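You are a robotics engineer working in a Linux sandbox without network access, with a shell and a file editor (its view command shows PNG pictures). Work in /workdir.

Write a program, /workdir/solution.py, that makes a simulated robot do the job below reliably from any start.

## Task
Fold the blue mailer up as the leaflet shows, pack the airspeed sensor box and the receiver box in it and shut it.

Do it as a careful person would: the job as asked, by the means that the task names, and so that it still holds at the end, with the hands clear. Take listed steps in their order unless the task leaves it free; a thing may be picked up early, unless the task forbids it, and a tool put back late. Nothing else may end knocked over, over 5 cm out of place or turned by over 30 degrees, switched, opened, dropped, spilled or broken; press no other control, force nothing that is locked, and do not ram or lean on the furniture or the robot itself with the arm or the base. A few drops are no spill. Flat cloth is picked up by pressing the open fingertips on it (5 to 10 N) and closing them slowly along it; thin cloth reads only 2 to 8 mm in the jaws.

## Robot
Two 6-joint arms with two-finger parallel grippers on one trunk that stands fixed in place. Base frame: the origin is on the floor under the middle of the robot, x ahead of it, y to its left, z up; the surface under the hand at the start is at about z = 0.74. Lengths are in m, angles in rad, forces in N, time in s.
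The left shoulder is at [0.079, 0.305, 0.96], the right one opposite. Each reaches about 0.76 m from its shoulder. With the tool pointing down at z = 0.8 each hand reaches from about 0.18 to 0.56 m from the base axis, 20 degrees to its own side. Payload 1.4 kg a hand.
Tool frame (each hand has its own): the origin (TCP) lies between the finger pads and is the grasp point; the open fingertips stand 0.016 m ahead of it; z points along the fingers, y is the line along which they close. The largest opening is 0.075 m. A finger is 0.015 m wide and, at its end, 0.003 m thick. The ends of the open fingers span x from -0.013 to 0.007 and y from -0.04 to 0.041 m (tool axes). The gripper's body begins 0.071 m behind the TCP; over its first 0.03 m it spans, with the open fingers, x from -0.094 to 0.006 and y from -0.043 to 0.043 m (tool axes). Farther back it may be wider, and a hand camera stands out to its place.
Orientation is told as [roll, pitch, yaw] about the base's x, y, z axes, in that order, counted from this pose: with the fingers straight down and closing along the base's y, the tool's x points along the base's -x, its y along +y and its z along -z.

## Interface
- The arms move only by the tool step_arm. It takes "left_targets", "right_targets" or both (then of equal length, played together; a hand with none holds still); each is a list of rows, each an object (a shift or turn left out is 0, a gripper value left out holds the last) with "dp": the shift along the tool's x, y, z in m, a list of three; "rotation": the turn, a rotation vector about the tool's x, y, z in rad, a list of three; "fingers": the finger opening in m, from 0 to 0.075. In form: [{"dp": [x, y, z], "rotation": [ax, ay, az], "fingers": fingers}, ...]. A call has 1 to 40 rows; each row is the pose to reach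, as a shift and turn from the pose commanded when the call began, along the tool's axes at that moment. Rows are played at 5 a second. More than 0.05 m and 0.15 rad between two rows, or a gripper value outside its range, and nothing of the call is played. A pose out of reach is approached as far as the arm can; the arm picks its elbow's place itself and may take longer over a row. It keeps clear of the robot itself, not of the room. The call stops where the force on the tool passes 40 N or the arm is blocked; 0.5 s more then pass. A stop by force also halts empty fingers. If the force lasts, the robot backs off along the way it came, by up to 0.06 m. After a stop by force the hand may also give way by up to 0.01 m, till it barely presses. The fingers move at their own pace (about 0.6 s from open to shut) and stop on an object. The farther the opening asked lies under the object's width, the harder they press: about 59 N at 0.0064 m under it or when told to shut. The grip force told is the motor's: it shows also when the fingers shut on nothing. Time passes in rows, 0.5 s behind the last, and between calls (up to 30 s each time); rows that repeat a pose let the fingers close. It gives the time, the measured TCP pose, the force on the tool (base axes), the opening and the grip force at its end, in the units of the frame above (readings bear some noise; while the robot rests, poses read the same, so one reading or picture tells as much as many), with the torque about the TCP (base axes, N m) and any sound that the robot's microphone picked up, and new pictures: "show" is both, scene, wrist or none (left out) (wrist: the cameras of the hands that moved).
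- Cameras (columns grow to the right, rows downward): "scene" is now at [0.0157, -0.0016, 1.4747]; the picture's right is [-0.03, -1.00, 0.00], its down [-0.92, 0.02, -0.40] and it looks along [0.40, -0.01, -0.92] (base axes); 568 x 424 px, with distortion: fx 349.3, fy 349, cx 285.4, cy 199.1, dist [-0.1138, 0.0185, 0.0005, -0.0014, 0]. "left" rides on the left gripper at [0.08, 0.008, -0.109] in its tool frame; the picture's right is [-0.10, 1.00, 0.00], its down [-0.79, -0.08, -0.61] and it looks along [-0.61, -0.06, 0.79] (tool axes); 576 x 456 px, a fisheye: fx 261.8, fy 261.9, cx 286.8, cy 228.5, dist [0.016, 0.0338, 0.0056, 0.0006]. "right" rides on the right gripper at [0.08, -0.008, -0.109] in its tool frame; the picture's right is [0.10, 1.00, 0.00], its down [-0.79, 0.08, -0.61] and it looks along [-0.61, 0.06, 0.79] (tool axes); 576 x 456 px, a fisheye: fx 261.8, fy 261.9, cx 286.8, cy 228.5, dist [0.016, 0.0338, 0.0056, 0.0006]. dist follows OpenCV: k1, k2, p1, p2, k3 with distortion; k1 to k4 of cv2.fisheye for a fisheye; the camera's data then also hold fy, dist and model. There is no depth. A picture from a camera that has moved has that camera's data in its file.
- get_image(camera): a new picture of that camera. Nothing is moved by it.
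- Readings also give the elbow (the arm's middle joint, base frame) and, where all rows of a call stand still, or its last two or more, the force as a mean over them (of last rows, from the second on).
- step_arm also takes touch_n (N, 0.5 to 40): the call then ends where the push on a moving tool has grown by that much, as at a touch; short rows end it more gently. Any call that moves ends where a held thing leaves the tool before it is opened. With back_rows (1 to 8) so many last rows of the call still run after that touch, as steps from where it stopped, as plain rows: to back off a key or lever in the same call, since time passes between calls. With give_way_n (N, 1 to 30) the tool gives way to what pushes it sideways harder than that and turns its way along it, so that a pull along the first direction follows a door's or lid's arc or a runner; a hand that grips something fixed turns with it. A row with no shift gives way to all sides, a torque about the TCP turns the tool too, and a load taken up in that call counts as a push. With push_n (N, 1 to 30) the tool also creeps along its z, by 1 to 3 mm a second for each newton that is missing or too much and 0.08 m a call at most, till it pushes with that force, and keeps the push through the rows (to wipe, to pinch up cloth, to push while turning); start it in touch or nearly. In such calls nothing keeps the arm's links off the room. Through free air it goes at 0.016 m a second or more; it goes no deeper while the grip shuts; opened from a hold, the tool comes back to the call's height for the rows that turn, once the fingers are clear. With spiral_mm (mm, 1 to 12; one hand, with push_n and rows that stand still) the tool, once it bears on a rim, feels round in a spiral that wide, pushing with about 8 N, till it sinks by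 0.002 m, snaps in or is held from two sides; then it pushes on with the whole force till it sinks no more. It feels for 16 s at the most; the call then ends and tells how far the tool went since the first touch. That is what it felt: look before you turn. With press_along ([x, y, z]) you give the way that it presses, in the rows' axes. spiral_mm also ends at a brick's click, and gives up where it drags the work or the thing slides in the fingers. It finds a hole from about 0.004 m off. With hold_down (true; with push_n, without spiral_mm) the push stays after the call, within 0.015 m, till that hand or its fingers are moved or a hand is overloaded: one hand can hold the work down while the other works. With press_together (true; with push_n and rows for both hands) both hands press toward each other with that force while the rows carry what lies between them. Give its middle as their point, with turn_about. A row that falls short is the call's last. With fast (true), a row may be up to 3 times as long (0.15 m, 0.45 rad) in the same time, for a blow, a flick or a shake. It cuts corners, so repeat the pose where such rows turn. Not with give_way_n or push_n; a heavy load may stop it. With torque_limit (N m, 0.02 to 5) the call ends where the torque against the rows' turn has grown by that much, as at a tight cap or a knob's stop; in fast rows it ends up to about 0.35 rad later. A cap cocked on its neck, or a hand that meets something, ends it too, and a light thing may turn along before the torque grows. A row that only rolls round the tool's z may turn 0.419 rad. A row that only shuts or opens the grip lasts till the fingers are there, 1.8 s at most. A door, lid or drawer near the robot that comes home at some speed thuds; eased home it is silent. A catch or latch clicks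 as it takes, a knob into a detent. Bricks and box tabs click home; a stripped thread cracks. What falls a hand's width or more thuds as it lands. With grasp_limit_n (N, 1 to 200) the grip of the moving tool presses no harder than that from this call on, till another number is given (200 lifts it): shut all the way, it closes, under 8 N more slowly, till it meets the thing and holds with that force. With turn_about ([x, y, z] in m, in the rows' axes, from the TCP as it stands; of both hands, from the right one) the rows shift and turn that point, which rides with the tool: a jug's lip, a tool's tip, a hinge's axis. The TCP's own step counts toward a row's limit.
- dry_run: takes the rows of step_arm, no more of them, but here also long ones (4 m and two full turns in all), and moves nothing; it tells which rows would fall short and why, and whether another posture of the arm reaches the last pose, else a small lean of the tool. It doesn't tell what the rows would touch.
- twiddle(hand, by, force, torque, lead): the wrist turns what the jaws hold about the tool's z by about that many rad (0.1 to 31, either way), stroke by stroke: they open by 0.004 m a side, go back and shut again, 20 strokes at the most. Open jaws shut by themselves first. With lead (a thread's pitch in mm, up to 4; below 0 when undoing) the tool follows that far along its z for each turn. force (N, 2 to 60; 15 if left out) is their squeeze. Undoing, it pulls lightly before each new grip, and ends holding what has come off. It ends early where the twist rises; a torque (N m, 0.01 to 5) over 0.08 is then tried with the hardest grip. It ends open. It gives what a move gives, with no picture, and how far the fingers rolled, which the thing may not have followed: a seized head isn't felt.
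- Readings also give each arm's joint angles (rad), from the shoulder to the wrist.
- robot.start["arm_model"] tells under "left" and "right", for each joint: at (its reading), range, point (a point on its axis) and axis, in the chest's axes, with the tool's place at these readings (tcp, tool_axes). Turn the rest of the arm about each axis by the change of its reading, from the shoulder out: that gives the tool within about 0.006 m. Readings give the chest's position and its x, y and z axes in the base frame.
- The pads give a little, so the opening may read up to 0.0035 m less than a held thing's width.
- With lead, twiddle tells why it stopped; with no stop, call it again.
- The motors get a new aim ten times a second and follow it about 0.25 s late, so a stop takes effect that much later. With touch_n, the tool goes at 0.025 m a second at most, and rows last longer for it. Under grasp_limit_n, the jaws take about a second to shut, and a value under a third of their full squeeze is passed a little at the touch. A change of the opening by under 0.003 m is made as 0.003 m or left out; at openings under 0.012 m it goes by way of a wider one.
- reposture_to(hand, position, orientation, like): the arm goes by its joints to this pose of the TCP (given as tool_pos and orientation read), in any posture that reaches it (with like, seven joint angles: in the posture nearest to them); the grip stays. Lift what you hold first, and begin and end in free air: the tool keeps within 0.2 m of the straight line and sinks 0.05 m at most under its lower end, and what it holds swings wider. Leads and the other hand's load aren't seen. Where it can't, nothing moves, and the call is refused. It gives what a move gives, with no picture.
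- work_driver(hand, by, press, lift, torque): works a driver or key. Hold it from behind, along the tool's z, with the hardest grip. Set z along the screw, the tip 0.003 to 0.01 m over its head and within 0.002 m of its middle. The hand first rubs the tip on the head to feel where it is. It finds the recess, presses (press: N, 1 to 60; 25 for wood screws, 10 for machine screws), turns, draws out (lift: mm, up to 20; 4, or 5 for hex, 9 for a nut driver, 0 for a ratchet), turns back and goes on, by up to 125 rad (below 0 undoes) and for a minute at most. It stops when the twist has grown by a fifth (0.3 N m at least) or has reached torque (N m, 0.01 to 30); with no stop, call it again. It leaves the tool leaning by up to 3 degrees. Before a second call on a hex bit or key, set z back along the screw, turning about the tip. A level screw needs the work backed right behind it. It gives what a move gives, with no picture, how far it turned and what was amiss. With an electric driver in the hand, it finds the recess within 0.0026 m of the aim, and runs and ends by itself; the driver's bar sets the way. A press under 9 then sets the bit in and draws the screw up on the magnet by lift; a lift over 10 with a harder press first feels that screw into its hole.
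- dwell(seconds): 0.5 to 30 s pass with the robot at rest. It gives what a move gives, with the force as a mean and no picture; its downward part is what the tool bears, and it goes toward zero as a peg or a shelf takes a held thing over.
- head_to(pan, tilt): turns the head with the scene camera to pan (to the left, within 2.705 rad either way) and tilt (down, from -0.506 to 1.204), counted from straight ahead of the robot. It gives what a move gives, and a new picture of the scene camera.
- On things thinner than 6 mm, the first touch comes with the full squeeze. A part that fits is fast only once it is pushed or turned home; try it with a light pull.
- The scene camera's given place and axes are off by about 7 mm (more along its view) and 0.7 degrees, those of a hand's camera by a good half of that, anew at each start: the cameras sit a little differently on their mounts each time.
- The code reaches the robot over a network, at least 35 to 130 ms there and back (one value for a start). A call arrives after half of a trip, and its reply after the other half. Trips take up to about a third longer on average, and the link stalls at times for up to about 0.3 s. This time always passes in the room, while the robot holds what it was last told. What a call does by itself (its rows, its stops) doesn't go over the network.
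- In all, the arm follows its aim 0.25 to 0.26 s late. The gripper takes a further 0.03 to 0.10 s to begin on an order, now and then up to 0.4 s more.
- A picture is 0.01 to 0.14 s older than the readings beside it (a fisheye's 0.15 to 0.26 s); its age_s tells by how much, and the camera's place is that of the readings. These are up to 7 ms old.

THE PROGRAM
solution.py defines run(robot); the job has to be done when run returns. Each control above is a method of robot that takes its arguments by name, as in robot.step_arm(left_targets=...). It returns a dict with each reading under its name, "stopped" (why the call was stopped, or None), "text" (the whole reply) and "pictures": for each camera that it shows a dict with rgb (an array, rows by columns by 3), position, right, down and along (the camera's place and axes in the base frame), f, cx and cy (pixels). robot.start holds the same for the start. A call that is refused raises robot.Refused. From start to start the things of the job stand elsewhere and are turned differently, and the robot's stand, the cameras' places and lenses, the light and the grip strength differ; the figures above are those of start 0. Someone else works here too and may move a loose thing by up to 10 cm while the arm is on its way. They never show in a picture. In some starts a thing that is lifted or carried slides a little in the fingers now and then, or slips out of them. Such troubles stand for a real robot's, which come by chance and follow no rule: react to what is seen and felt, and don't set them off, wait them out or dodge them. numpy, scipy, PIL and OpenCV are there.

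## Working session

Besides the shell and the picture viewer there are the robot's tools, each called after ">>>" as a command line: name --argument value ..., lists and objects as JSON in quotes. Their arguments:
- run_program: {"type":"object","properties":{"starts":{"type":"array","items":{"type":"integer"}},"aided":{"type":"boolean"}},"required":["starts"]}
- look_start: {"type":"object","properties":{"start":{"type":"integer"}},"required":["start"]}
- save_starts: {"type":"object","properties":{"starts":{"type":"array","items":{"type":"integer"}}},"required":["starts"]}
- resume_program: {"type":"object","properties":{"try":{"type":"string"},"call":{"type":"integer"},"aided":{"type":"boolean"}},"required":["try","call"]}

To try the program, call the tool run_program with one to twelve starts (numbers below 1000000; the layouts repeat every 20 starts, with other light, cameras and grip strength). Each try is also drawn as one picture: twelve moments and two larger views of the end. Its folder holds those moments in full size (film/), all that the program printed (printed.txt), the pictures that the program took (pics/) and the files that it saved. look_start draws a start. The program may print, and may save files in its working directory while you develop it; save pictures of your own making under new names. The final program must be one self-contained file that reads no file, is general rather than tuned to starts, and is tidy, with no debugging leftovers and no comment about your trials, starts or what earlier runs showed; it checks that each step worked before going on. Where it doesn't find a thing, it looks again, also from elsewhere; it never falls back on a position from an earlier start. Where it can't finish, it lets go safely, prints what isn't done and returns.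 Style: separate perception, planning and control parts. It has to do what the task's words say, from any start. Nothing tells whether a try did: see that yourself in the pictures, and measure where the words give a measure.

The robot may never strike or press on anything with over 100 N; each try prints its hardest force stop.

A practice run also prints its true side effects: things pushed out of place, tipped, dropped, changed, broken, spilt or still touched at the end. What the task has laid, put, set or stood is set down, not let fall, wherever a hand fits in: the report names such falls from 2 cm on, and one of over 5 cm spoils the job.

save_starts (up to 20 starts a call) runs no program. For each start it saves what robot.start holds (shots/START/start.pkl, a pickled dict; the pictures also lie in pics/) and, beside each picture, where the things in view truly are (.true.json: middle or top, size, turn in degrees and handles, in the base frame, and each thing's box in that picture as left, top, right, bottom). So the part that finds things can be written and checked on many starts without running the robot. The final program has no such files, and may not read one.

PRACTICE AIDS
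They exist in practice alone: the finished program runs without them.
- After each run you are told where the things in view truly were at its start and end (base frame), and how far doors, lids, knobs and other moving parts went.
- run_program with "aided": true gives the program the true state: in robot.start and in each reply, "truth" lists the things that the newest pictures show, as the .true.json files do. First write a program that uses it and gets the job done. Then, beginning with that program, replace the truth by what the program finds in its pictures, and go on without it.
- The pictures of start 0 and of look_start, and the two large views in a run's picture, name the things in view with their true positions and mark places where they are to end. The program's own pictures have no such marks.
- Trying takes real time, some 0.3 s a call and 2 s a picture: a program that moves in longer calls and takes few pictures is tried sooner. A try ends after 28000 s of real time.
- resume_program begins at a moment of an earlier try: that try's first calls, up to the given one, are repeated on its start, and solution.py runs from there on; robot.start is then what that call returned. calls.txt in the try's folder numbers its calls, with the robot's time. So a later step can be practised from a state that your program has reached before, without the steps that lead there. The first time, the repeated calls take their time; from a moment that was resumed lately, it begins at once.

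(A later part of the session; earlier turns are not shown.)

```bash
cd /workdir && wc -l src/*.py dev/*.py mk.py && cat mk.py
```

```text
    95 src/p1_geometry.py
   163 src/p2_models.py
   324 src/p3_vision.py
   298 src/p4_arms.py
   300 src/p5_plans.py
   360 src/p6_job.py
    24 dev/cam.py
     8 dev/ed.py
    94 dev/geo.py
    20 dev/gripview.py
    58 dev/h.py
    30 dev/kcal.py
   178 dev/lib.py
    32 dev/mock.py
     7 dev/mock2.py
    37 dev/mock3.py
    10 dev/mos.py
   106 dev/ops.py
    37 dev/opt.py
    47 dev/outl.py
    45 dev/real.py
   178 dev/seq.py
     8 dev/show.py
    25 dev/stiff.py
    94 dev/tail.py
    13 dev/tips.py
    12 dev/tr.py
    10 dev/wr.py
     6 mk.py
  2619 total
# python mk.py [clean] [K=V ...]
import sys,glob
src=''.join(open(f).read() for f in sorted(glob.glob('/workdir/src/p*.py')))
o=dict(CHEAT='True',VERBOSE='False',RESUME='None',LAST='99'); o.update(a.split('=',1) for a in sys.argv[1:] if '=' in a)
if 'clean' not in sys.argv: src+='\n'+'\n'.join(f'{k}={v}' for k,v in o.items())+open('/workdir/dev/tail.py').read()
open('/workdir/solution.py','w').write(src)
```

```bash
cd /workdir && cat src/p1_geometry.py src/p2_models.py
```

```text
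"""Folds a blue mailer, packs two small boxes in it and shuts it.

Lengths are in mm, angles in degrees and forces in N, unless stated otherwise.
The table frame is the base frame raised to the table top. The mailer frame lies under
the middle of the mailer's floor, with x towards the lid. Motions are planned for the
left hand and the left half of the mailer, and mirrored for the right.
"""
import re
from copy import copy
from dataclasses import dataclass, field, replace

import cv2
import numpy as np
from numpy.linalg import inv, norm
from scipy.ndimage import map_coordinates
from scipy.optimize import least_squares
from scipy.spatial.transform import Rotation

HANDS = ("left", "right")
OTHER = {"left": "right", "right": "left"}
SIGN = {"left": 1, "right": -1}
TABLE_HEIGHT = 740.0


class Trouble(Exception):
    """Something did not go as planned."""


# ----------------------------------------------------------------------------------------
# Geometry
# ----------------------------------------------------------------------------------------

X, Y, Z = np.eye(3)
FINGERS_DOWN = np.diag([-1.0, 1.0, -1.0])


def vec(*values):
    return np.array(values, float)


def cos_sin(angle):
    return np.cos(np.radians(angle)), np.sin(np.radians(angle))


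def turn(vector):
    """Rotation matrix of a rotation vector."""
    return cv2.Rodrigues(np.radians(np.asarray(vector, float)))[0]


def turn_vector(matrix):
    return np.degrees(Rotation.from_matrix(matrix).as_rotvec())


def nearest_turn(matrix):
    u, _, vt = np.linalg.svd(np.asarray(matrix, float))
    return u @ vt


def frame(rotation=np.eye(3), origin=(0, 0, 0)):
    result = np.eye(4)
    result[:3, :3], result[:3, 3] = rotation, origin
    return result


def flat_frame(x, y, yaw):
    return frame(turn(yaw * Z), (x, y, 0))


def hinge_frame(point, axis, angle):
    rotation = turn(angle * axis)
    return frame(rotation, point - rotation @ point)


def apply(transform, points):
    return np.asarray(points, float) @ transform[:3, :3].T + transform[:3, 3]


def twist(point, axis):
    """Spatial velocity of a turn by one degree about a line."""
    return np.radians(np.r_[axis, np.cross(point, axis)])


def slide(direction):
    """Spatial velocity of a shift by one mm."""
    return np.r_[0, 0, 0, direction]


def rectangle(x0, x1, y0, y1):
    return [(x0, y0), (x1, y0), (x1, y1), (x0, y1)]


def mirrored(half):
    """Whole outline from its left half."""
    return half + [(x, -y) for x, y in half[::-1]]

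# ----------------------------------------------------------------------------------------
# Shapes of the mailer, the boxes and the hands
# ----------------------------------------------------------------------------------------

CARD = 2.6
WALL_X, SIDE_Y, WALL_HEIGHT = 56.4, 93.2, 63.1
LID_X, TUCK_X = 119.3, 229.2
EAR_Y, INNER_Y, INNER_END, WING_Y, WING_END = 90.0, 163.0, 223.6, 82.0, 136.0


@dataclass
class Panel:
    """A piece of the flat blank, hinged on its parent."""
    parent: str
    pivot: np.ndarray
    axis: np.ndarray
    outline: np.ndarray


def make_panels():
    """The floor, walls, lid and tuck, and the side panels named "left ear" and so on."""
    def panel(parent, x, y, axis, outline):
        return Panel(parent, vec(x, y, CARD / 2), axis, np.array(outline, float))

    panels = {
        "floor": panel(None, 0, 0, Z, rectangle(-WALL_X, WALL_X, -SIDE_Y, SIDE_Y)),
        "front": panel("floor", -WALL_X, 0, Y, mirrored(
            [(-109.5, 2), (-112.4, 7), (-119.5, 10), (-119.5, EAR_Y), (-WALL_X, EAR_Y)])),
        "back": panel("floor", WALL_X, 0, -Y, rectangle(WALL_X, LID_X, -EAR_Y, EAR_Y)),
        "lid": panel("back", LID_X, 0, -Y, rectangle(LID_X, TUCK_X, -WING_Y, WING_Y)),
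        "tuck": panel("lid", TUCK_X, 0, -Y, mirrored(
            [(TUCK_X, 77.6), (268, 77.6), (278, 75), (285.3, 67.6), (288, 57.6)])),
    }
    ear = [(59.6, EAR_Y), (117.2, EAR_Y), (115.6, 119), (101.2, 141.6), (60, 141.6)]
    wing = [(120.4, WING_Y), (126.8, 100), (135, 111.5), (144, 120), (156, 129), (168.8, WING_END),
            (204, WING_END), (223, 84), (223, WING_Y)]
    for side in HANDS:
        for name, parent, y, outline in (
                ("back ear", "back", EAR_Y, ear),
                ("front ear", "front", EAR_Y, [(-x, y) for x, y in ear]),
                ("outer", "floor", SIDE_Y, rectangle(-57.2, 57.2, SIDE_Y, 156.3)),
                ("top", side + " outer", 156.3, rectangle(-53.4, 53.4, 156.3, INNER_Y)),
                ("inner", side + " top", INNER_Y,
                 [(-53.4, INNER_Y), (53.4, INNER_Y), (50.6, INNER_END), (-50.6, INNER_END)]),
                ("wing", "lid", WING_Y, wing)):
            panels[f"{side} {name}"] = panel(parent, 0, SIGN[side] * y, SIGN[side] * X,
                                             np.array(outline) * [1, SIGN[side]])
    return panels


PANELS = make_panels()
PANEL_NUMBER = {name: number for number, name in enumerate(PANELS)}


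def carried_by(crease):
    """Names of the panels that turn with a crease."""
    return [crease] + [name for child, panel in PANELS.items() if panel.parent == crease
                       for name in carried_by(child)]


def panel_frames(angles, pose=np.eye(4)):
    """For each panel, the frame that takes its points from the flat blank to where they are."""
    frames = {None: pose}
    for name, panel in PANELS.items():
        frames[name] = frames[panel.parent] @ hinge_frame(panel.pivot, panel.axis, angles.get(name, 0))
    return {name: frames[name] for name in PANELS}


class Blank:
    """The flat blank as a map of its panels and as points along their edges."""
    CORNER = vec(-130, -235)

    def __init__(self):
        self.map = np.full((860, 940), -1, np.int16)
        points, normals, owners = [], [], []
        for number, panel in enumerate(PANELS.values()):
            corners = panel.outline
            cv2.fillPoly(self.map, [np.int32(2 * (corners - self.CORNER))[:, ::-1]], number)
            way = np.sign(cv2.contourArea(np.float32(corners), oriented=True))
            for a, b in zip(corners, np.roll(corners, -1, 0)):
                count = int(norm(b - a) / 5)
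                for t in (np.arange(count) + 0.5) / max(count, 1):
                    points.append([*(a + t * (b - a)), CARD / 2])
                    normals.append(way * vec(b[1] - a[1], a[0] - b[0], 0) / norm(b - a))
                    owners.append(number)
        self.points, self.normals, self.owners = np.array(points), np.array(normals), np.array(owners)
        self.cut = self.panel_at(self.points + 1.2 * self.normals) < 0
        self.rims = [np.array([[*(a + t * (b - a)), CARD / 2]
                               for a, b in zip(panel.outline, np.roll(panel.outline, -1, 0))
                               for t in np.arange(0, 1, 1 / (1 + int(norm(b - a) / 25)))])
                     for panel in PANELS.values()]

    def panel_at(self, points):
        cell = np.clip(2 * (points[:, :2] - self.CORNER), 0, np.array(self.map.shape) - 1).astype(int)
        return self.map[cell[:, 0], cell[:, 1]]

    def depth(self, frames, eye, points):
        """How far along the ray to each point the first panel is met; 1 is at the point."""
        nearest = np.full(len(points), np.inf)
        for number, placed in enumerate(frames.values()):
            origin = apply(inv(placed), eye)
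            rays = (points - eye) @ placed[:3, :3]
            along = (CARD / 2 - origin[2]) / (rays[:, 2] + 1e-9)
            hit = (along > 0) & (self.panel_at(origin + along[:, None] * rays) == number)
            nearest = np.where(hit, np.minimum(nearest, along), nearest)
        return nearest


BLANK = Blank()


@dataclass
class Mailer:
    """Where the mailer is (x, y, yaw) and how far each crease is folded."""
    place: np.ndarray
    angles: dict = field(default_factory=dict)
    lift: np.ndarray = field(default_factory=lambda: np.zeros(3))   # height, roll and pitch of its floor

    @property
    def pose(self):
        return flat_frame(*self.place)

    @property
    def frames(self):
        return panel_frames(self.angles, self.pose @ frame(turn([*self.lift[1:], 0]), self.lift[0] * Z))

    def __getitem__(self, crease):
        return self.angles.get(crease, 0.0)

    def folded(self, angles):
        return replace(self, angles={**self.angles, **angles})

    def faces(self):
        return [apply(placed, rim) for placed, rim in zip(self.frames.values(), BLANK.rims)]


@dataclass
class Item:
    """A box to be packed; its place is x, y and the yaw of its long side."""
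    name: str
    colour: str
    size: np.ndarray
    place: np.ndarray = None

    def corners(self, place):
        return apply(flat_frame(*place), block(*(self.size[0] / 2 * vec(-1, 1)),
                                               *(self.size[1] / 2 * vec(-1, 1)), 0, self.size[2]))


def block(x0, x1, y0, y1, z0, z1):
    return np.array([(x, y, z) for x in (x0, x1) for y in (y0, y1) for z in (z0, z1)], float)


def hand_parts(opening):
    """Convex pieces of a hand, in its tool frame."""
    parts = [block(-94, 6, -43, 43, -101, -71), block(-77, -11, -33, 33, -270, -101)]
    for sign in (1, -1):
        sections = [[(x, sign * (opening / 2 + y), z) for x in (x0, x1) for y in (0, thickness)]
                    for z, x0, x1, thickness in ((16, -8, 3, 2.5), (-12, -29, 4, 6), (-42, -55, 6, 17),
                                                 (-58, -99, 7, 23), (-72, -99, 8, 23))]
        parts += [np.array(a + b, float) for a, b in zip(sections, sections[1:])]
    return parts
```

```bash
cd /workdir && cat src/p3_vision.py
```

```text
# ----------------------------------------------------------------------------------------
# Perception
# ----------------------------------------------------------------------------------------

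JOINT_PLAY = vec(0.1, 0.12, 0.15, 0.3, 0.3, 0.3)      # scatter of the true joints from view to view
ERROR_SPREAD = vec(0.7, 0.7, 0.7, 3.5, 3.5, 3.5, 3, 3, 3, 0.4, 0.4, 0.4)
MOUNT_SPREAD = vec(3, 3, 3, 0.4, 0.4, 0.4)
TIP_MARK = vec(5.5, 1.5, 12.5)                         # the corner of a fingertip that the camera sees


class View:
    """One picture of a hand camera, with the arms as they stood."""

    def __init__(self, arms, hand, picture):
        self.arm, self.picture = arms[hand], picture
        self.joints, self.opening, self.play = self.arm.joints, self.arm.opening, np.zeros(6)
        axes = nearest_turn(np.transpose([picture["right"], picture["down"], picture["along"]]))
        self.on_tool = inv(self.arm.reading) @ frame(axes, 1000 * np.array(picture["position"]) - TABLE_HEIGHT * Z)
        self.stance = [(arm, arm.joints, arm.opening) for arm in arms.arm.values()]
        red, green, blue = np.moveaxis(cv2.GaussianBlur(picture["rgb"].astype(np.float32), (0, 0), 0.7), 2, 0)
        self.contrast = blue - red
        self.blueness = (blue - red) / (blue + red + 10)
        self.yellowness = (green - blue) / (green + blue + 10)
        self.redness = (red - green) / (red + green + 10)
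        self.brightness = (red + green + blue) / 3
        self.locate()
        self.mask_robot()

    def locate(self):
        """Places the camera by the arm's calibration."""
        arm = self.arm
        tool, points, axes = arm.chain.forward(self.joints + self.play)
        tips = TIP_MARK * [1, 0, 1]
        self.camera = tool @ hinge_frame(tips, arm.errors[9:], 1) @ self.on_tool @ frame(turn(arm.mount[3:]), arm.mount[:3])
        self.camera[2, 3] += arm.sag
        self.eye = self.camera[:3, 3]
        self.joint_twists = np.array([twist(point, axis) for point, axis in zip(points, axes)])
        zeroed, points, axes = arm.chain.forward(ZEROED_JOINTS)
        drifts = [slide(np.radians(np.cross(axis, zeroed[:3, 3] - point))) for point, axis in zip(points, axes)]
        self.error_twists = np.vstack([self.joint_twists - drifts, [slide(axis) for axis in (X, Y, Z)],
                                       [twist(apply(tool, tips), axis) for axis in tool[:3, :3].T]])

    def project(self, points):
        x, y, z = np.moveaxis((points - self.eye) @ self.camera[:3, :3], -1, 0)
        radius = np.hypot(x, y) + 1e-9
        angle = np.minimum(np.arctan2(radius, z), 1.7)
        lens = self.picture
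        scale = angle * np.polyval([*lens["dist"][3::-1], 1], angle ** 2) / radius
        return np.stack([lens["f"] * x * scale + lens["cx"], lens["fy"] * y * scale + lens["cy"]], -1)

    def mask_robot(self):
        """Marks the pixels that show neither the robot nor the lens's dark rim."""
        usable = np.zeros(self.brightness.shape, np.uint8)
        cv2.circle(usable, (int(self.picture["cx"]), int(self.picture["cy"])), 295, 1, -1)
        for arm, joints, opening in self.stance:
            tool = arm.chain.forward(joints)[0]
            parts = hand_parts(opening) + ([] if arm is self.arm else [block(55, 105, -25, 25, -145, -95)])
            for part in parts:
                cloud = np.vstack([part] + [(part + np.roll(part, k, 0)) / 2 for k in range(1, 5)])
                cloud = apply(tool, cloud)
                cloud = cloud[(cloud - self.eye) @ self.camera[:3, 2] > 0]
                if len(cloud) > 2:
                    cv2.fillConvexPoly(usable, cv2.convexHull(np.int32(self.project(cloud))), 0)
        self.usable = cv2.erode(usable, np.ones((7, 7), np.uint8), borderValue=0).astype(np.float32)
        self.evidence = {}

    def share(self, colour):
        """For each pixel, from 0 to 1, whether it has that colour."""
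        def ramp(values, low, high):
            return np.clip((values - low) / (high - low), 0, 1)

        if colour == "blue":
            return ramp(self.blueness, 0.1, 0.2)
        yellow = ramp(self.yellowness - 2.2 * self.redness, 0.0, 0.12) * ramp(self.yellowness, 0.15, 0.25)
        if colour == "yellow":
            return yellow
        if colour == "brown":
            return ramp(-self.blueness, 0.14, 0.22) * (1 - yellow)
        table = np.median(np.r_[self.blueness[self.blueness < -0.2], -0.3])
        return ramp(-np.abs(self.blueness - table - 0.28), -0.085, -0.055) * ramp(self.brightness, 35, 60)

    def agreement(self, colour, polygons):
        """Pixels of that colour under the polygons, less the others there."""
        if colour not in self.evidence:
            self.evidence[colour] = cv2.resize((2 * self.share(colour) - 1) * self.usable, None, fx=0.5, fy=0.5,
                                               interpolation=cv2.INTER_AREA)
        cover = np.zeros(self.evidence[colour].shape, np.uint8)
        for polygon in polygons:
            cv2.fillPoly(cover, [np.int32(8 * polygon - 4)], 1, shift=4)
        return float((cover * self.evidence[colour]).sum())

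    def sample(self, image, pixels):
        return map_coordinates(image, [pixels[..., 1], pixels[..., 0]], order=1)

    def expected_edges(self, mailer, names):
        """Points of these panels at which a blue face should be seen to end, and their way across the edge."""
        frames = mailer.frames
        chosen = np.isin(BLANK.owners, [PANEL_NUMBER[name] for name in names])
        owners, cut = BLANK.owners[chosen], BLANK.cut[chosen, None]
        placed = np.array(list(frames.values()))[owners]
        middle = np.einsum("nij,nj->ni", placed[:, :3, :3], BLANK.points[chosen]) + placed[:, :3, 3]
        outward = np.einsum("nij,nj->ni", placed[:, :3, :3], BLANK.normals[chosen])
        distance = norm(self.eye - middle, axis=1, keepdims=True)
        sight = (self.eye - middle) / distance
        facing = (placed[:, :3, 2] * sight).sum(1, keepdims=True)
        face = placed[:, :3, 2] * np.sign(facing)
        across = np.cross(np.cross(face, outward), sight)
        across /= norm(across, axis=1, keepdims=True) + 1e-9
        points = middle + CARD / 2 * np.where(cut, face, across)
        pixel = distance / self.picture["f"]
        open_view = BLANK.depth(frames, self.eye, points - 2 * pixel * across) > 1 - (3 + 3 / np.abs(facing[:, 0]).clip(0.2)) / distance[:, 0]
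        beyond = BLANK.depth(frames, self.eye, points + 3 * pixel * across)
        rim_shows = cut[:, 0] & (CARD * (outward * sight).sum(1) > 1.3 * pixel[:, 0]) & (beyond > 1 - 4 / distance[:, 0])
        keep = open_view & (np.isinf(beyond) | rim_shows) & (np.abs(facing[:, 0]) > 0.12)
        keep &= self.sample(self.usable, self.project(points)) > 0.99
        return points[keep], across[keep], np.cross(face, outward)[keep], owners[keep]

    def find_edges(self, mailer, reach, names=PANELS):
        """How many pixels beyond each expected edge the nearest real one lies (NaN for none),
        and how the expected one moves with a twist of its panel."""
        points, across, along, owners = self.expected_edges(mailer, names)
        pixels = self.project(points)
        slope = np.stack([self.project(points + 0.1 * axis) - pixels for axis in (X, Y, Z)], -1) / 0.1
        normal = np.einsum("nij,nj->ni", slope, along)[:, ::-1] * [1, -1]
        normal *= np.sign(np.einsum("ni,nij,nj->n", normal, slope, across))[:, None] / (norm(normal, axis=1, keepdims=True) + 1e-9)
        steps = np.arange(-reach - 3.0, reach + 3.5)
        lines = pixels[:, None] + steps[:, None] * normal[:, None]
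        contrast, blue, usable = (self.sample(image, lines) for image in (self.contrast, self.blueness, self.usable))
        fall = contrast[:, :-2] - contrast[:, 2:]
        before, here, after = fall[:, 1:-3], fall[:, 2:-2], fall[:, 3:-1]
        inside, outside = blue[:, 1:-5], np.minimum(blue[:, 4:-2], blue[:, 5:-1])
        found = (here >= before) & (here > after) & (inside > 0.15) & (outside < 0.45 * inside) & (usable[:, 6:] > 0.99)
        where = steps[3:-3] + 0.5 * (after - before) / np.maximum(2 * here - before - after, 1e-6)
        where = np.where(found, where, np.inf)
        offsets = where[np.arange(len(where)), np.abs(where).argmin(1)] if len(where) else np.zeros(0)
        gradient = np.einsum("ni,nij->nj", normal, slope)
        return np.where(np.isfinite(offsets), offsets, np.nan), np.hstack([np.cross(points, gradient), gradient]), owners


def climb(score, values, steps, rounds=4):
    """Pattern search for the highest score, halving the steps from round to round."""
    values, best = np.array(values, float), score(values)
    for scale in 0.5 ** np.arange(rounds):
        for _ in range(12):
            before = best
            for step in np.diag(steps) * scale:
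                for trial in (values + step, values - step):
                    if (result := score(trial)) > best:
                        values, best = trial, result
                        break
            if best == before:
                break
    return values, best


def largest_patch(mask):
    count, labels, stats, _ = cv2.connectedComponentsWithStats(mask.astype(np.uint8))
    if count < 2:
        raise Trouble("nothing is to be seen where it is looked for")
    return labels == 1 + stats[1:, cv2.CC_STAT_AREA].argmax()


def mailer_agreement(views, mailer):
    faces = mailer.faces()
    points, splits = np.vstack(faces), np.cumsum([len(face) for face in faces])[:-1]
    return sum(view.agreement("blue", np.split(view.project(points), splits)) for view in views)


def fit_edges(views, mailer, spreads, reaches, calibrate=False, lift=0.01):
    """Fits the mailer's place, the creases named in `spreads` and, if asked, the arms' calibration.

    Returns the mailer, the share of its expected edges that was seen, and each crease's uncertainty.
    """
    creases, first = list(spreads), mailer
    arms = list(dict.fromkeys(view.arm for view in views)) if calibrate else []
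    spread = np.concatenate([[50, 50, 20, 1.5 * lift, lift, lift], list(spreads.values())] + [ERROR_SPREAD for _ in arms]
                            + [JOINT_PLAY for _ in views])
    arm_start = 6 + len(creases)
    view_start = arm_start + 12 * len(arms)
    values = np.concatenate([np.zeros(arm_start)] + [arm.errors for arm in arms]
                            + [view.play for view in views])
    for reach in reaches:
        frames = mailer.frames
        middle, axes = mailer.pose[:3, 3], mailer.pose[:3, :3].T
        place_twists = np.array([slide(X), slide(Y), twist(middle, Z), slide(Z), twist(middle, axes[0]), twist(middle, axes[1])])
        rows, offsets = [], []
        for number, view in enumerate(views):
            found, wrench, owners = view.find_edges(mailer, reach)
            jacobian = np.zeros((len(found), len(values)))
            jacobian[:, :6] = wrench @ place_twists.T
            for column, name in enumerate(creases, 6):
                hinge = twist(apply(frames[name], PANELS[name].pivot), frames[name][:3, :3] @ PANELS[name].axis)
                jacobian[:, column] = wrench @ hinge * np.isin(owners, [PANEL_NUMBER[n] for n in carried_by(name)])
            if calibrate:
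                column = arm_start + 12 * arms.index(view.arm)
                jacobian[:, column:column + 12] = -wrench @ view.error_twists.T
            jacobian[:, view_start + 6 * number:][:, :6] = -wrench @ view.joint_twists.T
            rows.append(jacobian)
            offsets.append(found)
        offsets = np.concatenate(offsets)
        seen = ~np.isnan(offsets)
        jacobian, offsets = np.vstack(rows)[seen], offsets[seen]
        scale, step = max(reach / 4, 0.7), np.zeros(len(values))
        for _ in range(5):
            weight = 1 / (1 + ((offsets - jacobian @ step) / scale) ** 2) / (2 * scale) ** 2
            information = (jacobian.T * weight) @ jacobian + np.diag(spread ** -2.0)
            step = np.linalg.solve(information, (jacobian.T * weight) @ offsets - values / spread ** 2)
        values += step
        mailer = Mailer(first.place + values[:3], {**first.angles, **{
            name: first[name] + change for name, change in zip(creases, values[6:])}}, first.lift + values[3:6])
        for arm, part in zip(arms, values[arm_start:view_start].reshape(-1, 12)):
            arm.calibrate(part)
        for view, play in zip(views, values[view_start:].reshape(-1, 6)):
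            view.play = play.copy()
            view.locate()
    share = (np.abs(offsets - jacobian @ step) < 1.5).sum() / max(len(seen), 1)
    return mailer, share, dict(zip(creases, np.sqrt(np.diag(inv(information)))[6:]))


def fit_mount(views):
    """Finds how one camera sits on its hand, from its open fingertips before changing backgrounds."""
    view, arm = views[0], views[0].arm
    image = np.median([each.brightness + np.abs(each.contrast) for each in views], 0)
    marks = apply(arm.chain.forward(view.joints)[0],
                  [(TIP_MARK + view.opening / 2 * Y) * [1, sign, 1] for sign in (1, -1)])
    seen = []
    for corner in np.int32(view.project(marks)) - 30:
        patch = cv2.resize(image[corner[1]:, corner[0]:][:60, :60], None, fx=4, fy=4)
        dark = patch < (np.percentile(patch, 3) + np.median(patch[:160])) / 2
        seen.append(corner + (np.argwhere(largest_patch(dark))[:480, ::-1].mean(0) - 1.5) / 4)

    def misfit(mount):
        arm.mount = mount
        view.locate()
        return np.r_[(view.project(marks) - seen).ravel() / 0.4, mount / MOUNT_SPREAD]

    result = least_squares(misfit, np.zeros(6))
    arm.mount = result.x if result.cost < 20 else np.zeros(6)
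    for each in views:
        each.locate()
    return result.cost < 20


class TableMap:
    """A grid over the table in reach, onto which views are laid."""
    STEP = 4.0
    CORNER = vec(100, -480)

    def __init__(self):
        self.cells = np.dstack(np.meshgrid(np.arange(100, 760, self.STEP), np.arange(-480, 480, self.STEP), indexing="ij"))

    def votes(self, views, colours, height):
        """For each cell, the share of the views that show one of the colours at that height over it."""
        points = np.dstack([self.cells, np.full(self.cells.shape[:2], height)])
        total, count = 0, 0.02
        for view in views:
            pixels = view.project(points)
            weight = view.sample(view.usable, pixels) * ((view.eye[2] - height) / norm(view.eye - points, axis=2)) ** 2
            total += weight * view.sample(np.minimum(sum(view.share(colour) for colour in colours), 1), pixels)
            count += weight
        return total / count

    def cover(self, outlines, margin=0):
        """The cells under the convex hulls of some point sets, and up to a margin around them."""
        mask = np.zeros(self.cells.shape[:2], np.uint8)
        for outline in outlines:
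            corners = (np.asarray(outline)[:, :2] - self.CORNER) / self.STEP
            cv2.fillConvexPoly(mask, cv2.convexHull(np.int32(16 * corners[:, ::-1])), 1, shift=4)
        return self.STEP * cv2.distanceTransform(1 - mask, cv2.DIST_L2, 5) <= margin


TABLE = TableMap()


def find_blank(views):
    """Finds the flat blank and, from its edges in all the views, calibrates both arms."""
    middle = TABLE.cells[largest_patch(TABLE.votes(views, ["blue"], CARD) > 0.6)].mean(0)
    guesses = [vec(*(middle - 55 * np.array(cos_sin(yaw))), yaw) for yaw in range(-180, 180, 15)]
    guess = max(guesses, key=lambda place: mailer_agreement(views[:6], Mailer(place)))
    place, _ = climb(lambda place: mailer_agreement(views, Mailer(place)), guess, [16, 16, 6], rounds=2)
    mailer, _, _ = fit_edges(views, Mailer(place), {}, (40, 30, 20, 14, 10, 6), calibrate=True)
    for view in views:
        view.mask_robot()
    return fit_edges(views, mailer, {}, (8, 5, 3, 3), calibrate=True)[:2]


def follow_mailer(views, mailer, ranges, lift):
    """Finds the mailer again near its last place, with the named creases anywhere in their ranges."""
    place, _ = climb(lambda place: mailer_agreement(views, Mailer(place, mailer.angles)), mailer.place, [24, 24, 8], rounds=4)
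    spreads = {name: (high - low) / 3 for name, (low, high) in ranges.items()}
    return fit_edges(views, Mailer(place, mailer.angles), spreads, (10, 6, 4, 3), lift=lift)[:2]


def find_item(views, item, within=np.inf):
    """The place of a box, looked for up to some distance from its last one."""
    votes = TABLE.votes(views, [item.colour], item.size[2]).astype(np.float32)
    grid = np.dstack(np.meshgrid(*[TABLE.STEP * np.arange(-16, 17)] * 2, indexing="ij"))
    near = np.isinf(within) or norm(TABLE.cells - item.place[:2], axis=2) < within
    matches = []
    for yaw in range(0, 180, 10):
        local = grid @ turn(yaw * Z)[:2, :2]
        beyond = np.dstack([local, -local]) - np.tile(item.size[:2], 2) / 2
        outside = beyond.max(2)
        bands = [(beyond.argmax(2) == side) & (outside > 6) & (outside < 20) for side in range(4)]
        top, *sides = (cv2.filter2D(votes, -1, np.float32(area / area.sum())) for area in [outside < 0] + bands)
        match = (top - (np.mean(sides, 0) + np.max(sides, 0)) / 2) * near
        matches.append((match.max(), *TABLE.cells.reshape(-1, 2)[match.argmax()], yaw))
    quality, *guess = max(matches)
    if quality < 0.5:
        raise Trouble(f"the {item.name} is not to be seen")

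    def agreement(place):
        corners = item.corners(place)
        return sum(view.agreement(item.colour, [cv2.convexHull(np.float32(view.project(corners)))]) for view in views)

    return climb(agreement, guess, [4, 4, 6])[0]


def find_clear_table(views, mailer, items):
    """The cells of the table that bear nothing, or just the mailer or a box."""
    bare = TABLE.votes(views, ["brown", "blue"], 0) > 0.5
    bare |= TABLE.cover(mailer.faces(), 6) | TABLE.cover([item.corners(item.place) for item in items], 22)
    return largest_patch(cv2.morphologyEx(bare.astype(np.uint8), cv2.MORPH_OPEN, np.ones((9, 9), np.uint8)))
```

```bash
cd /workdir && cat src/p4_arms.py
```

```text
# ----------------------------------------------------------------------------------------
# Control
# ----------------------------------------------------------------------------------------

DRIVEN_JOINTS = [0, 1, 3, 4, 5, 6]
JOINT_STIFFNESS = vec(80, 80, 80, 12, 12, 10) * 1000 * np.pi / 180   # N mm per degree
JOINT_LAG = vec(0.12, 0.25, 0.25, 0.2, 0.18, 0.16)                   # by which friction holds a joint back
READY_JOINTS = vec(15, 25, 100, 35, 80, 0)
ZEROED_JOINTS = vec(0, 53, 134, -6, 75, 1)                           # where the tool's read position is best
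FINGER_END = 16.0


class Chain:
    """Kinematics of one arm in the table frame."""

    def __init__(self, start, hand):
        model = start["arm_model"][hand]
        chest = frame(nearest_turn(np.transpose(start["chest axes"])),
                      1000 * np.array(start["chest position"]) - TABLE_HEIGHT * Z)
        self.reference = np.degrees(model["at"])[DRIVEN_JOINTS]
        self.points = apply(chest, 1000 * np.array(model["point"])[DRIVEN_JOINTS])
        axes = np.array(model["axis"])[DRIVEN_JOINTS] @ chest[:3, :3].T
        self.axes = axes / norm(axes, axis=1, keepdims=True)
        self.tool = chest @ frame(nearest_turn(np.transpose(model["tool_axes"])),
                                  1000 * np.array(model["tcp"]))
        self.low, self.high = np.degrees(model["range"])[DRIVEN_JOINTS].T

    def corrected(self, offsets, shift):
        """The chain that gives the true tool frame from joint readings with these offsets."""
        drift = self.forward(ZEROED_JOINTS + offsets)[0] - self.forward(ZEROED_JOINTS)[0]
        move, chain = frame(origin=shift - drift[:3, 3]), copy(self)
        chain.reference, chain.points, chain.tool = self.reference - offsets, apply(move, self.points), move @ self.tool
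        return chain

    def forward(self, joints):
        """The tool frame, and a point and the direction of each joint axis."""
        link, points, axes = np.eye(4), [], []
        for point, axis, angle in zip(self.points, self.axes, joints - self.reference):
            points.append(apply(link, point))
            axes.append(link[:3, :3] @ axis)
            link = link @ hinge_frame(point, axis, angle)
        return link @ self.tool, np.array(points), np.array(axes)

    def inverse(self, tool, joints, at=(0, 0, 0), margin=0.0):
        """Joints for a tool frame. Near a joint limit the tool leans so that its point `at` stays.

        Also returns how far that point misses and by how much the tool leans.
        """
        low, high = self.low + margin, self.high - margin
        low[2] += 2 * margin
        goal, weight = apply(tool, at), vec(1, 1, 1, 0.35, 0.35, 0.35)
        for _ in range(60):
            now, points, axes = self.forward(joints)
            point = apply(now, at)
            error = np.r_[goal - point, turn_vector(tool[:3, :3] @ now[:3, :3].T)]
            jacobian = np.vstack([np.radians(np.cross(axes, point - points)).T, axes.T])
            free = np.ones(6, bool)
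            while True:
                moving = jacobian * weight[:, None] * free
                step = np.linalg.solve(moving.T @ moving + 1e-5 * np.eye(6), moving.T @ (error * weight))
                stuck = ((joints <= low) & (step < 0)) | ((joints >= high) & (step > 0))
                if not stuck.any():
                    break
                free &= ~stuck
            step *= 15 / max(np.abs(step).max(), 15)
            before, joints = joints, np.clip(joints + step, low, high)
            if np.abs(joints - before).max() < 1e-3:
                break
        return joints, norm(error[:3]), norm(error[3:])


@dataclass
class Aim:
    """The tool's point `at` is to be at `point` and to exert `force` there."""
    point: np.ndarray
    attitude: np.ndarray
    opening: float = 0.0
    force: np.ndarray = field(default_factory=lambda: np.zeros(3))
    at: np.ndarray = field(default_factory=lambda: FINGER_END * Z)

    @property
    def tool(self):
        return frame(self.attitude, self.point - self.attitude @ self.at)

    def moved(self, transform):
        rotation = transform[:3, :3]
        return Aim(apply(transform, self.point), rotation @ self.attitude, self.opening,
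                   rotation @ self.force, self.at)

    def for_hand(self, hand):
        flip = vec(1, SIGN[hand], 1)
        return Aim(self.point * flip, self.attitude * flip * flip[:, None], self.opening,
                   self.force * flip, self.at * flip)

    def pushing(self, *force):
        return replace(self, force=vec(*force))

    def opened(self, opening):
        return replace(self, opening=opening)

    def shifted(self, *shift):
        """The same pose elsewhere, in free air."""
        return replace(self, point=self.point + shift, force=np.zeros(3))

    def landing(self):
        """Aims that come down gently on this one."""
        return [self.shifted(0, 0, height) for height in (20, 9, 5, 1)] + [self]

    def backed(self, distance):
        return self.shifted(*(-distance * self.attitude[:, 2]))

    def steps_to(self, goal, stride):
        """Evenly spaced aims from here to the goal."""
        start = apply(self.tool, goal.at)
        swing = turn_vector(self.attitude.T @ goal.attitude)
        count = 1 + int(max(norm(goal.point - start) / stride, norm(swing) / 6.3,
                            norm((goal.tool - self.tool)[:3, 3]) / 35, norm(goal.force - self.force) / 3))
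        return [Aim(start + t * (goal.point - start), self.attitude @ turn(t * swing),
                    self.opening + t * (goal.opening - self.opening),
                    self.force + t * (goal.force - self.force), goal.at)
                for t in np.arange(1, count + 1) / count]


def attitude(yaw=0, roll=0, pitch=0):
    """Yaw swings the camera from the robot's side outward, roll leans the hand outward
    (at yaw 90 away from the robot) and pitch lowers the camera."""
    return turn(-yaw * Z) @ turn(-roll * X) @ turn(-pitch * Y) @ FINGERS_DOWN


def aim(x, y, z, yaw=0, roll=0, pitch=0, opening=0.0):
    return Aim(vec(x, y, z), attitude(yaw, roll, pitch), opening)


@dataclass
class Row:
    """An aim, the joints for it and the way they last turned, and the frame to command."""
    aim: Aim
    joints: np.ndarray
    heading: np.ndarray
    command: np.ndarray

    def split_to(self, row):
        """The next row, with more before it if it is too far for one."""
        step = inv(self.command) @ row.command
        shift, swing = step[:3, 3], turn_vector(step[:3, :3])
        count = 1 + int(max(norm(shift) / 48, norm(swing) / 8.4))
        return [replace(row, command=self.command @ frame(turn(t * swing), t * shift))
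                for t in np.arange(1, count + 1) / count]


class Arm:
    """What is known of one arm: its last command, its readings and their errors."""

    def __init__(self, start, hand):
        self.hand, self.read_chain = hand, Chain(start, hand)
        self.mount = np.zeros(6)          # shift and turn of the camera on its mount
        self.sag = 0.0                    # how much lower the fingers are felt to be than the camera tells
        self.calibrate(np.zeros(12))
        self.note(start)
        self.anchor()

    def calibrate(self, errors):
        """Errors: of the six joint readings, of the arm's place and of the camera's turn about the fingertips."""
        self.errors = errors.copy()
        self.chain = self.read_chain.corrected(errors[:6], errors[6:9] - self.sag * Z)

    def note(self, reply):
        hand = self.hand
        self.reading = frame(Rotation.from_euler("xyz", reply[hand + "_orientation"]).as_matrix() @ FINGERS_DOWN,
                             1000 * np.array(reply[hand + "_tool_pos"]) - TABLE_HEIGHT * Z)
        rough = np.degrees(reply[hand + "_joint angles"])[DRIVEN_JOINTS]
        self.joints = self.read_chain.inverse(self.reading, rough, margin=-3)[0]
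        self.opening = 1000 * reply[hand + "_gripper_width"]

    def anchor(self):
        """Takes the place where the arm is for the one that it was told."""
        tool = self.tool
        here = Aim(apply(tool, FINGER_END * Z), tool[:3, :3], float(np.clip(self.opening, 0, 75)))
        self.last = Row(here, self.joints, np.zeros(6), self.reading)

    def restate(self):
        """Brings the last aim in line with a new calibration."""
        tool = self.chain.forward(self.last.joints)[0]
        self.last.aim = replace(self.aim, point=apply(tool, self.aim.at), attitude=tool[:3, :3])

    @property
    def tool(self):
        return self.chain.forward(self.joints)[0]

    @property
    def aim(self):
        return self.last.aim

    @property
    def miss(self):
        return apply(self.tool, self.aim.at) - self.aim.point

    def reaches(self, goal, lean=3):
        _, miss, leaning = self.chain.inverse(goal.tool, READY_JOINTS, goal.at, margin=6)
        return miss < 2 and leaning < lean

    def plan(self, aims, stride):
        """Rows that take the soft joints through the aims, against their friction and the forces."""
        rows = [self.last]
        for goal in aims:
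            for step in rows[-1].aim.steps_to(goal, stride):
                joints, miss, lean = self.chain.inverse(step.tool, rows[-1].joints, step.at, margin=6)
                if miss > 5 or lean > 25:
                    raise Trouble(f"a place is out of the {self.hand} arm's reach")
                tool, points, axes = self.chain.forward(joints)
                torque = np.cross(axes, apply(tool, step.at) - points) @ step.force
                heading = np.clip(rows[-1].heading + 2 * (joints - rows[-1].joints), -1, 1)
                told = joints + torque / JOINT_STIFFNESS + heading * JOINT_LAG
                told = np.clip(told, self.chain.low + 1, self.chain.high - 1)
                rows += rows[-1].split_to(Row(step, joints, heading, self.read_chain.forward(told)[0]))
        return rows[1:]


class Arms:
    """Plays aims, given in the table frame, on both arms."""

    def __init__(self, robot):
        self.robot = robot
        self.arm = {hand: Arm(robot.start, hand) for hand in HANDS}
        self.clicks = 0

    def __getitem__(self, hand):
        return self.arm[hand]

    def call(self, control, **options):
        try:
            reply = getattr(self.robot, control)(**options)
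        except self.robot.Refused as refusal:
            raise Trouble(f"refused: {refusal}") from refusal
        if control != "get_image":
            for arm in self.arm.values():
                arm.note(reply)
        self.clicks += sum(line.count("click") for line in reply["text"].splitlines() if "heard" in line)
        return reply

    def picture(self, hand):
        return self.call("get_image", camera=hand)["pictures"][hand]

    def wait(self, seconds):
        self.call("dwell", seconds=seconds)

    def play(self, paths, stride=30, rest=1, holding=False, **options):
        """Moves each named hand through its aims and rests for some rows.

        Unless the hand is `holding` something, it goes on when a thing leaves its fingers.
        """
        plans = {hand: self[hand].plan(aims, stride) for hand, aims in paths.items()}
        count = max(map(len, plans.values())) + rest
        plans = {hand: plan + plan[-1:] * (count - len(plan)) for hand, plan in plans.items()}
        while count:
            reply = self.send({hand: plan[:40] for hand, plan in plans.items()}, **options)
            done, stop = min(count, 40), reply["stopped"] or ("out of reach" in reply["text"] and "a row fell short")
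            if stop:
                for hand in plans:
                    self[hand].anchor()
                if holding or "held thing" not in stop:
                    raise Trouble(stop)
                done = min(int(re.search(r"row (\d+)", stop).group(1)), done) - 1
                ways = {hand: self[hand].last.split_to(plan[done]) for hand, plan in plans.items()}
                longest = max(map(len, ways.values()))
                plans = {hand: way + way[-1:] * (longest - len(way)) + plans[hand][done + 1:]
                         for hand, way in ways.items()}
            else:
                plans = {hand: plan[done:] for hand, plan in plans.items()}
            count = max(map(len, plans.values()))

    def track(self, hand, aims, mask=np.eye(3), limit=12, **options):
        """Goes from aim to aim, leading each by what the hand has lagged so far."""
        lead = np.zeros(3)
        for goal, part in zip(aims, np.broadcast_to(mask, (len(aims), 3, 3))):
            self.play({hand: [replace(goal, point=goal.point + part @ lead)]}, rest=0, **options)
            lead = part @ (lead + 0.7 * (goal.point - apply(self[hand].tool, goal.at)))
            lead *= limit / max(norm(lead), limit)

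    def send(self, plans, **options):
        for hand, plan in plans.items():
            origin = inv(self[hand].last.command)
            steps = [(origin @ row.command, row.aim.opening) for row in plan]
            options[hand + "_targets"] = [
                dict(dp=(step[:3, 3] / 1000).tolist(), rotation=np.radians(turn_vector(step[:3, :3])).tolist(),
                     fingers=float(np.clip(opening, 0, 75)) / 1000) for step, opening in steps]
        reply = self.call("step_arm", show="none", **options)
        for hand, plan in plans.items():
            self[hand].last = plan[-1]
        return reply

    def resync(self, hand):
        """Tells the arm its last command outright; rows are relative and lose it at a stop."""
        command = self[hand].last.command
        self.call("reposture_to", hand=hand, position=((command[:3, 3] + TABLE_HEIGHT * Z) / 1000).tolist(),
                  orientation=Rotation.from_matrix(command[:3, :3] @ FINGERS_DOWN).as_euler("xyz").tolist(),
                  like=np.insert(np.radians(self[hand].last.joints), 2, 0).tolist())
```

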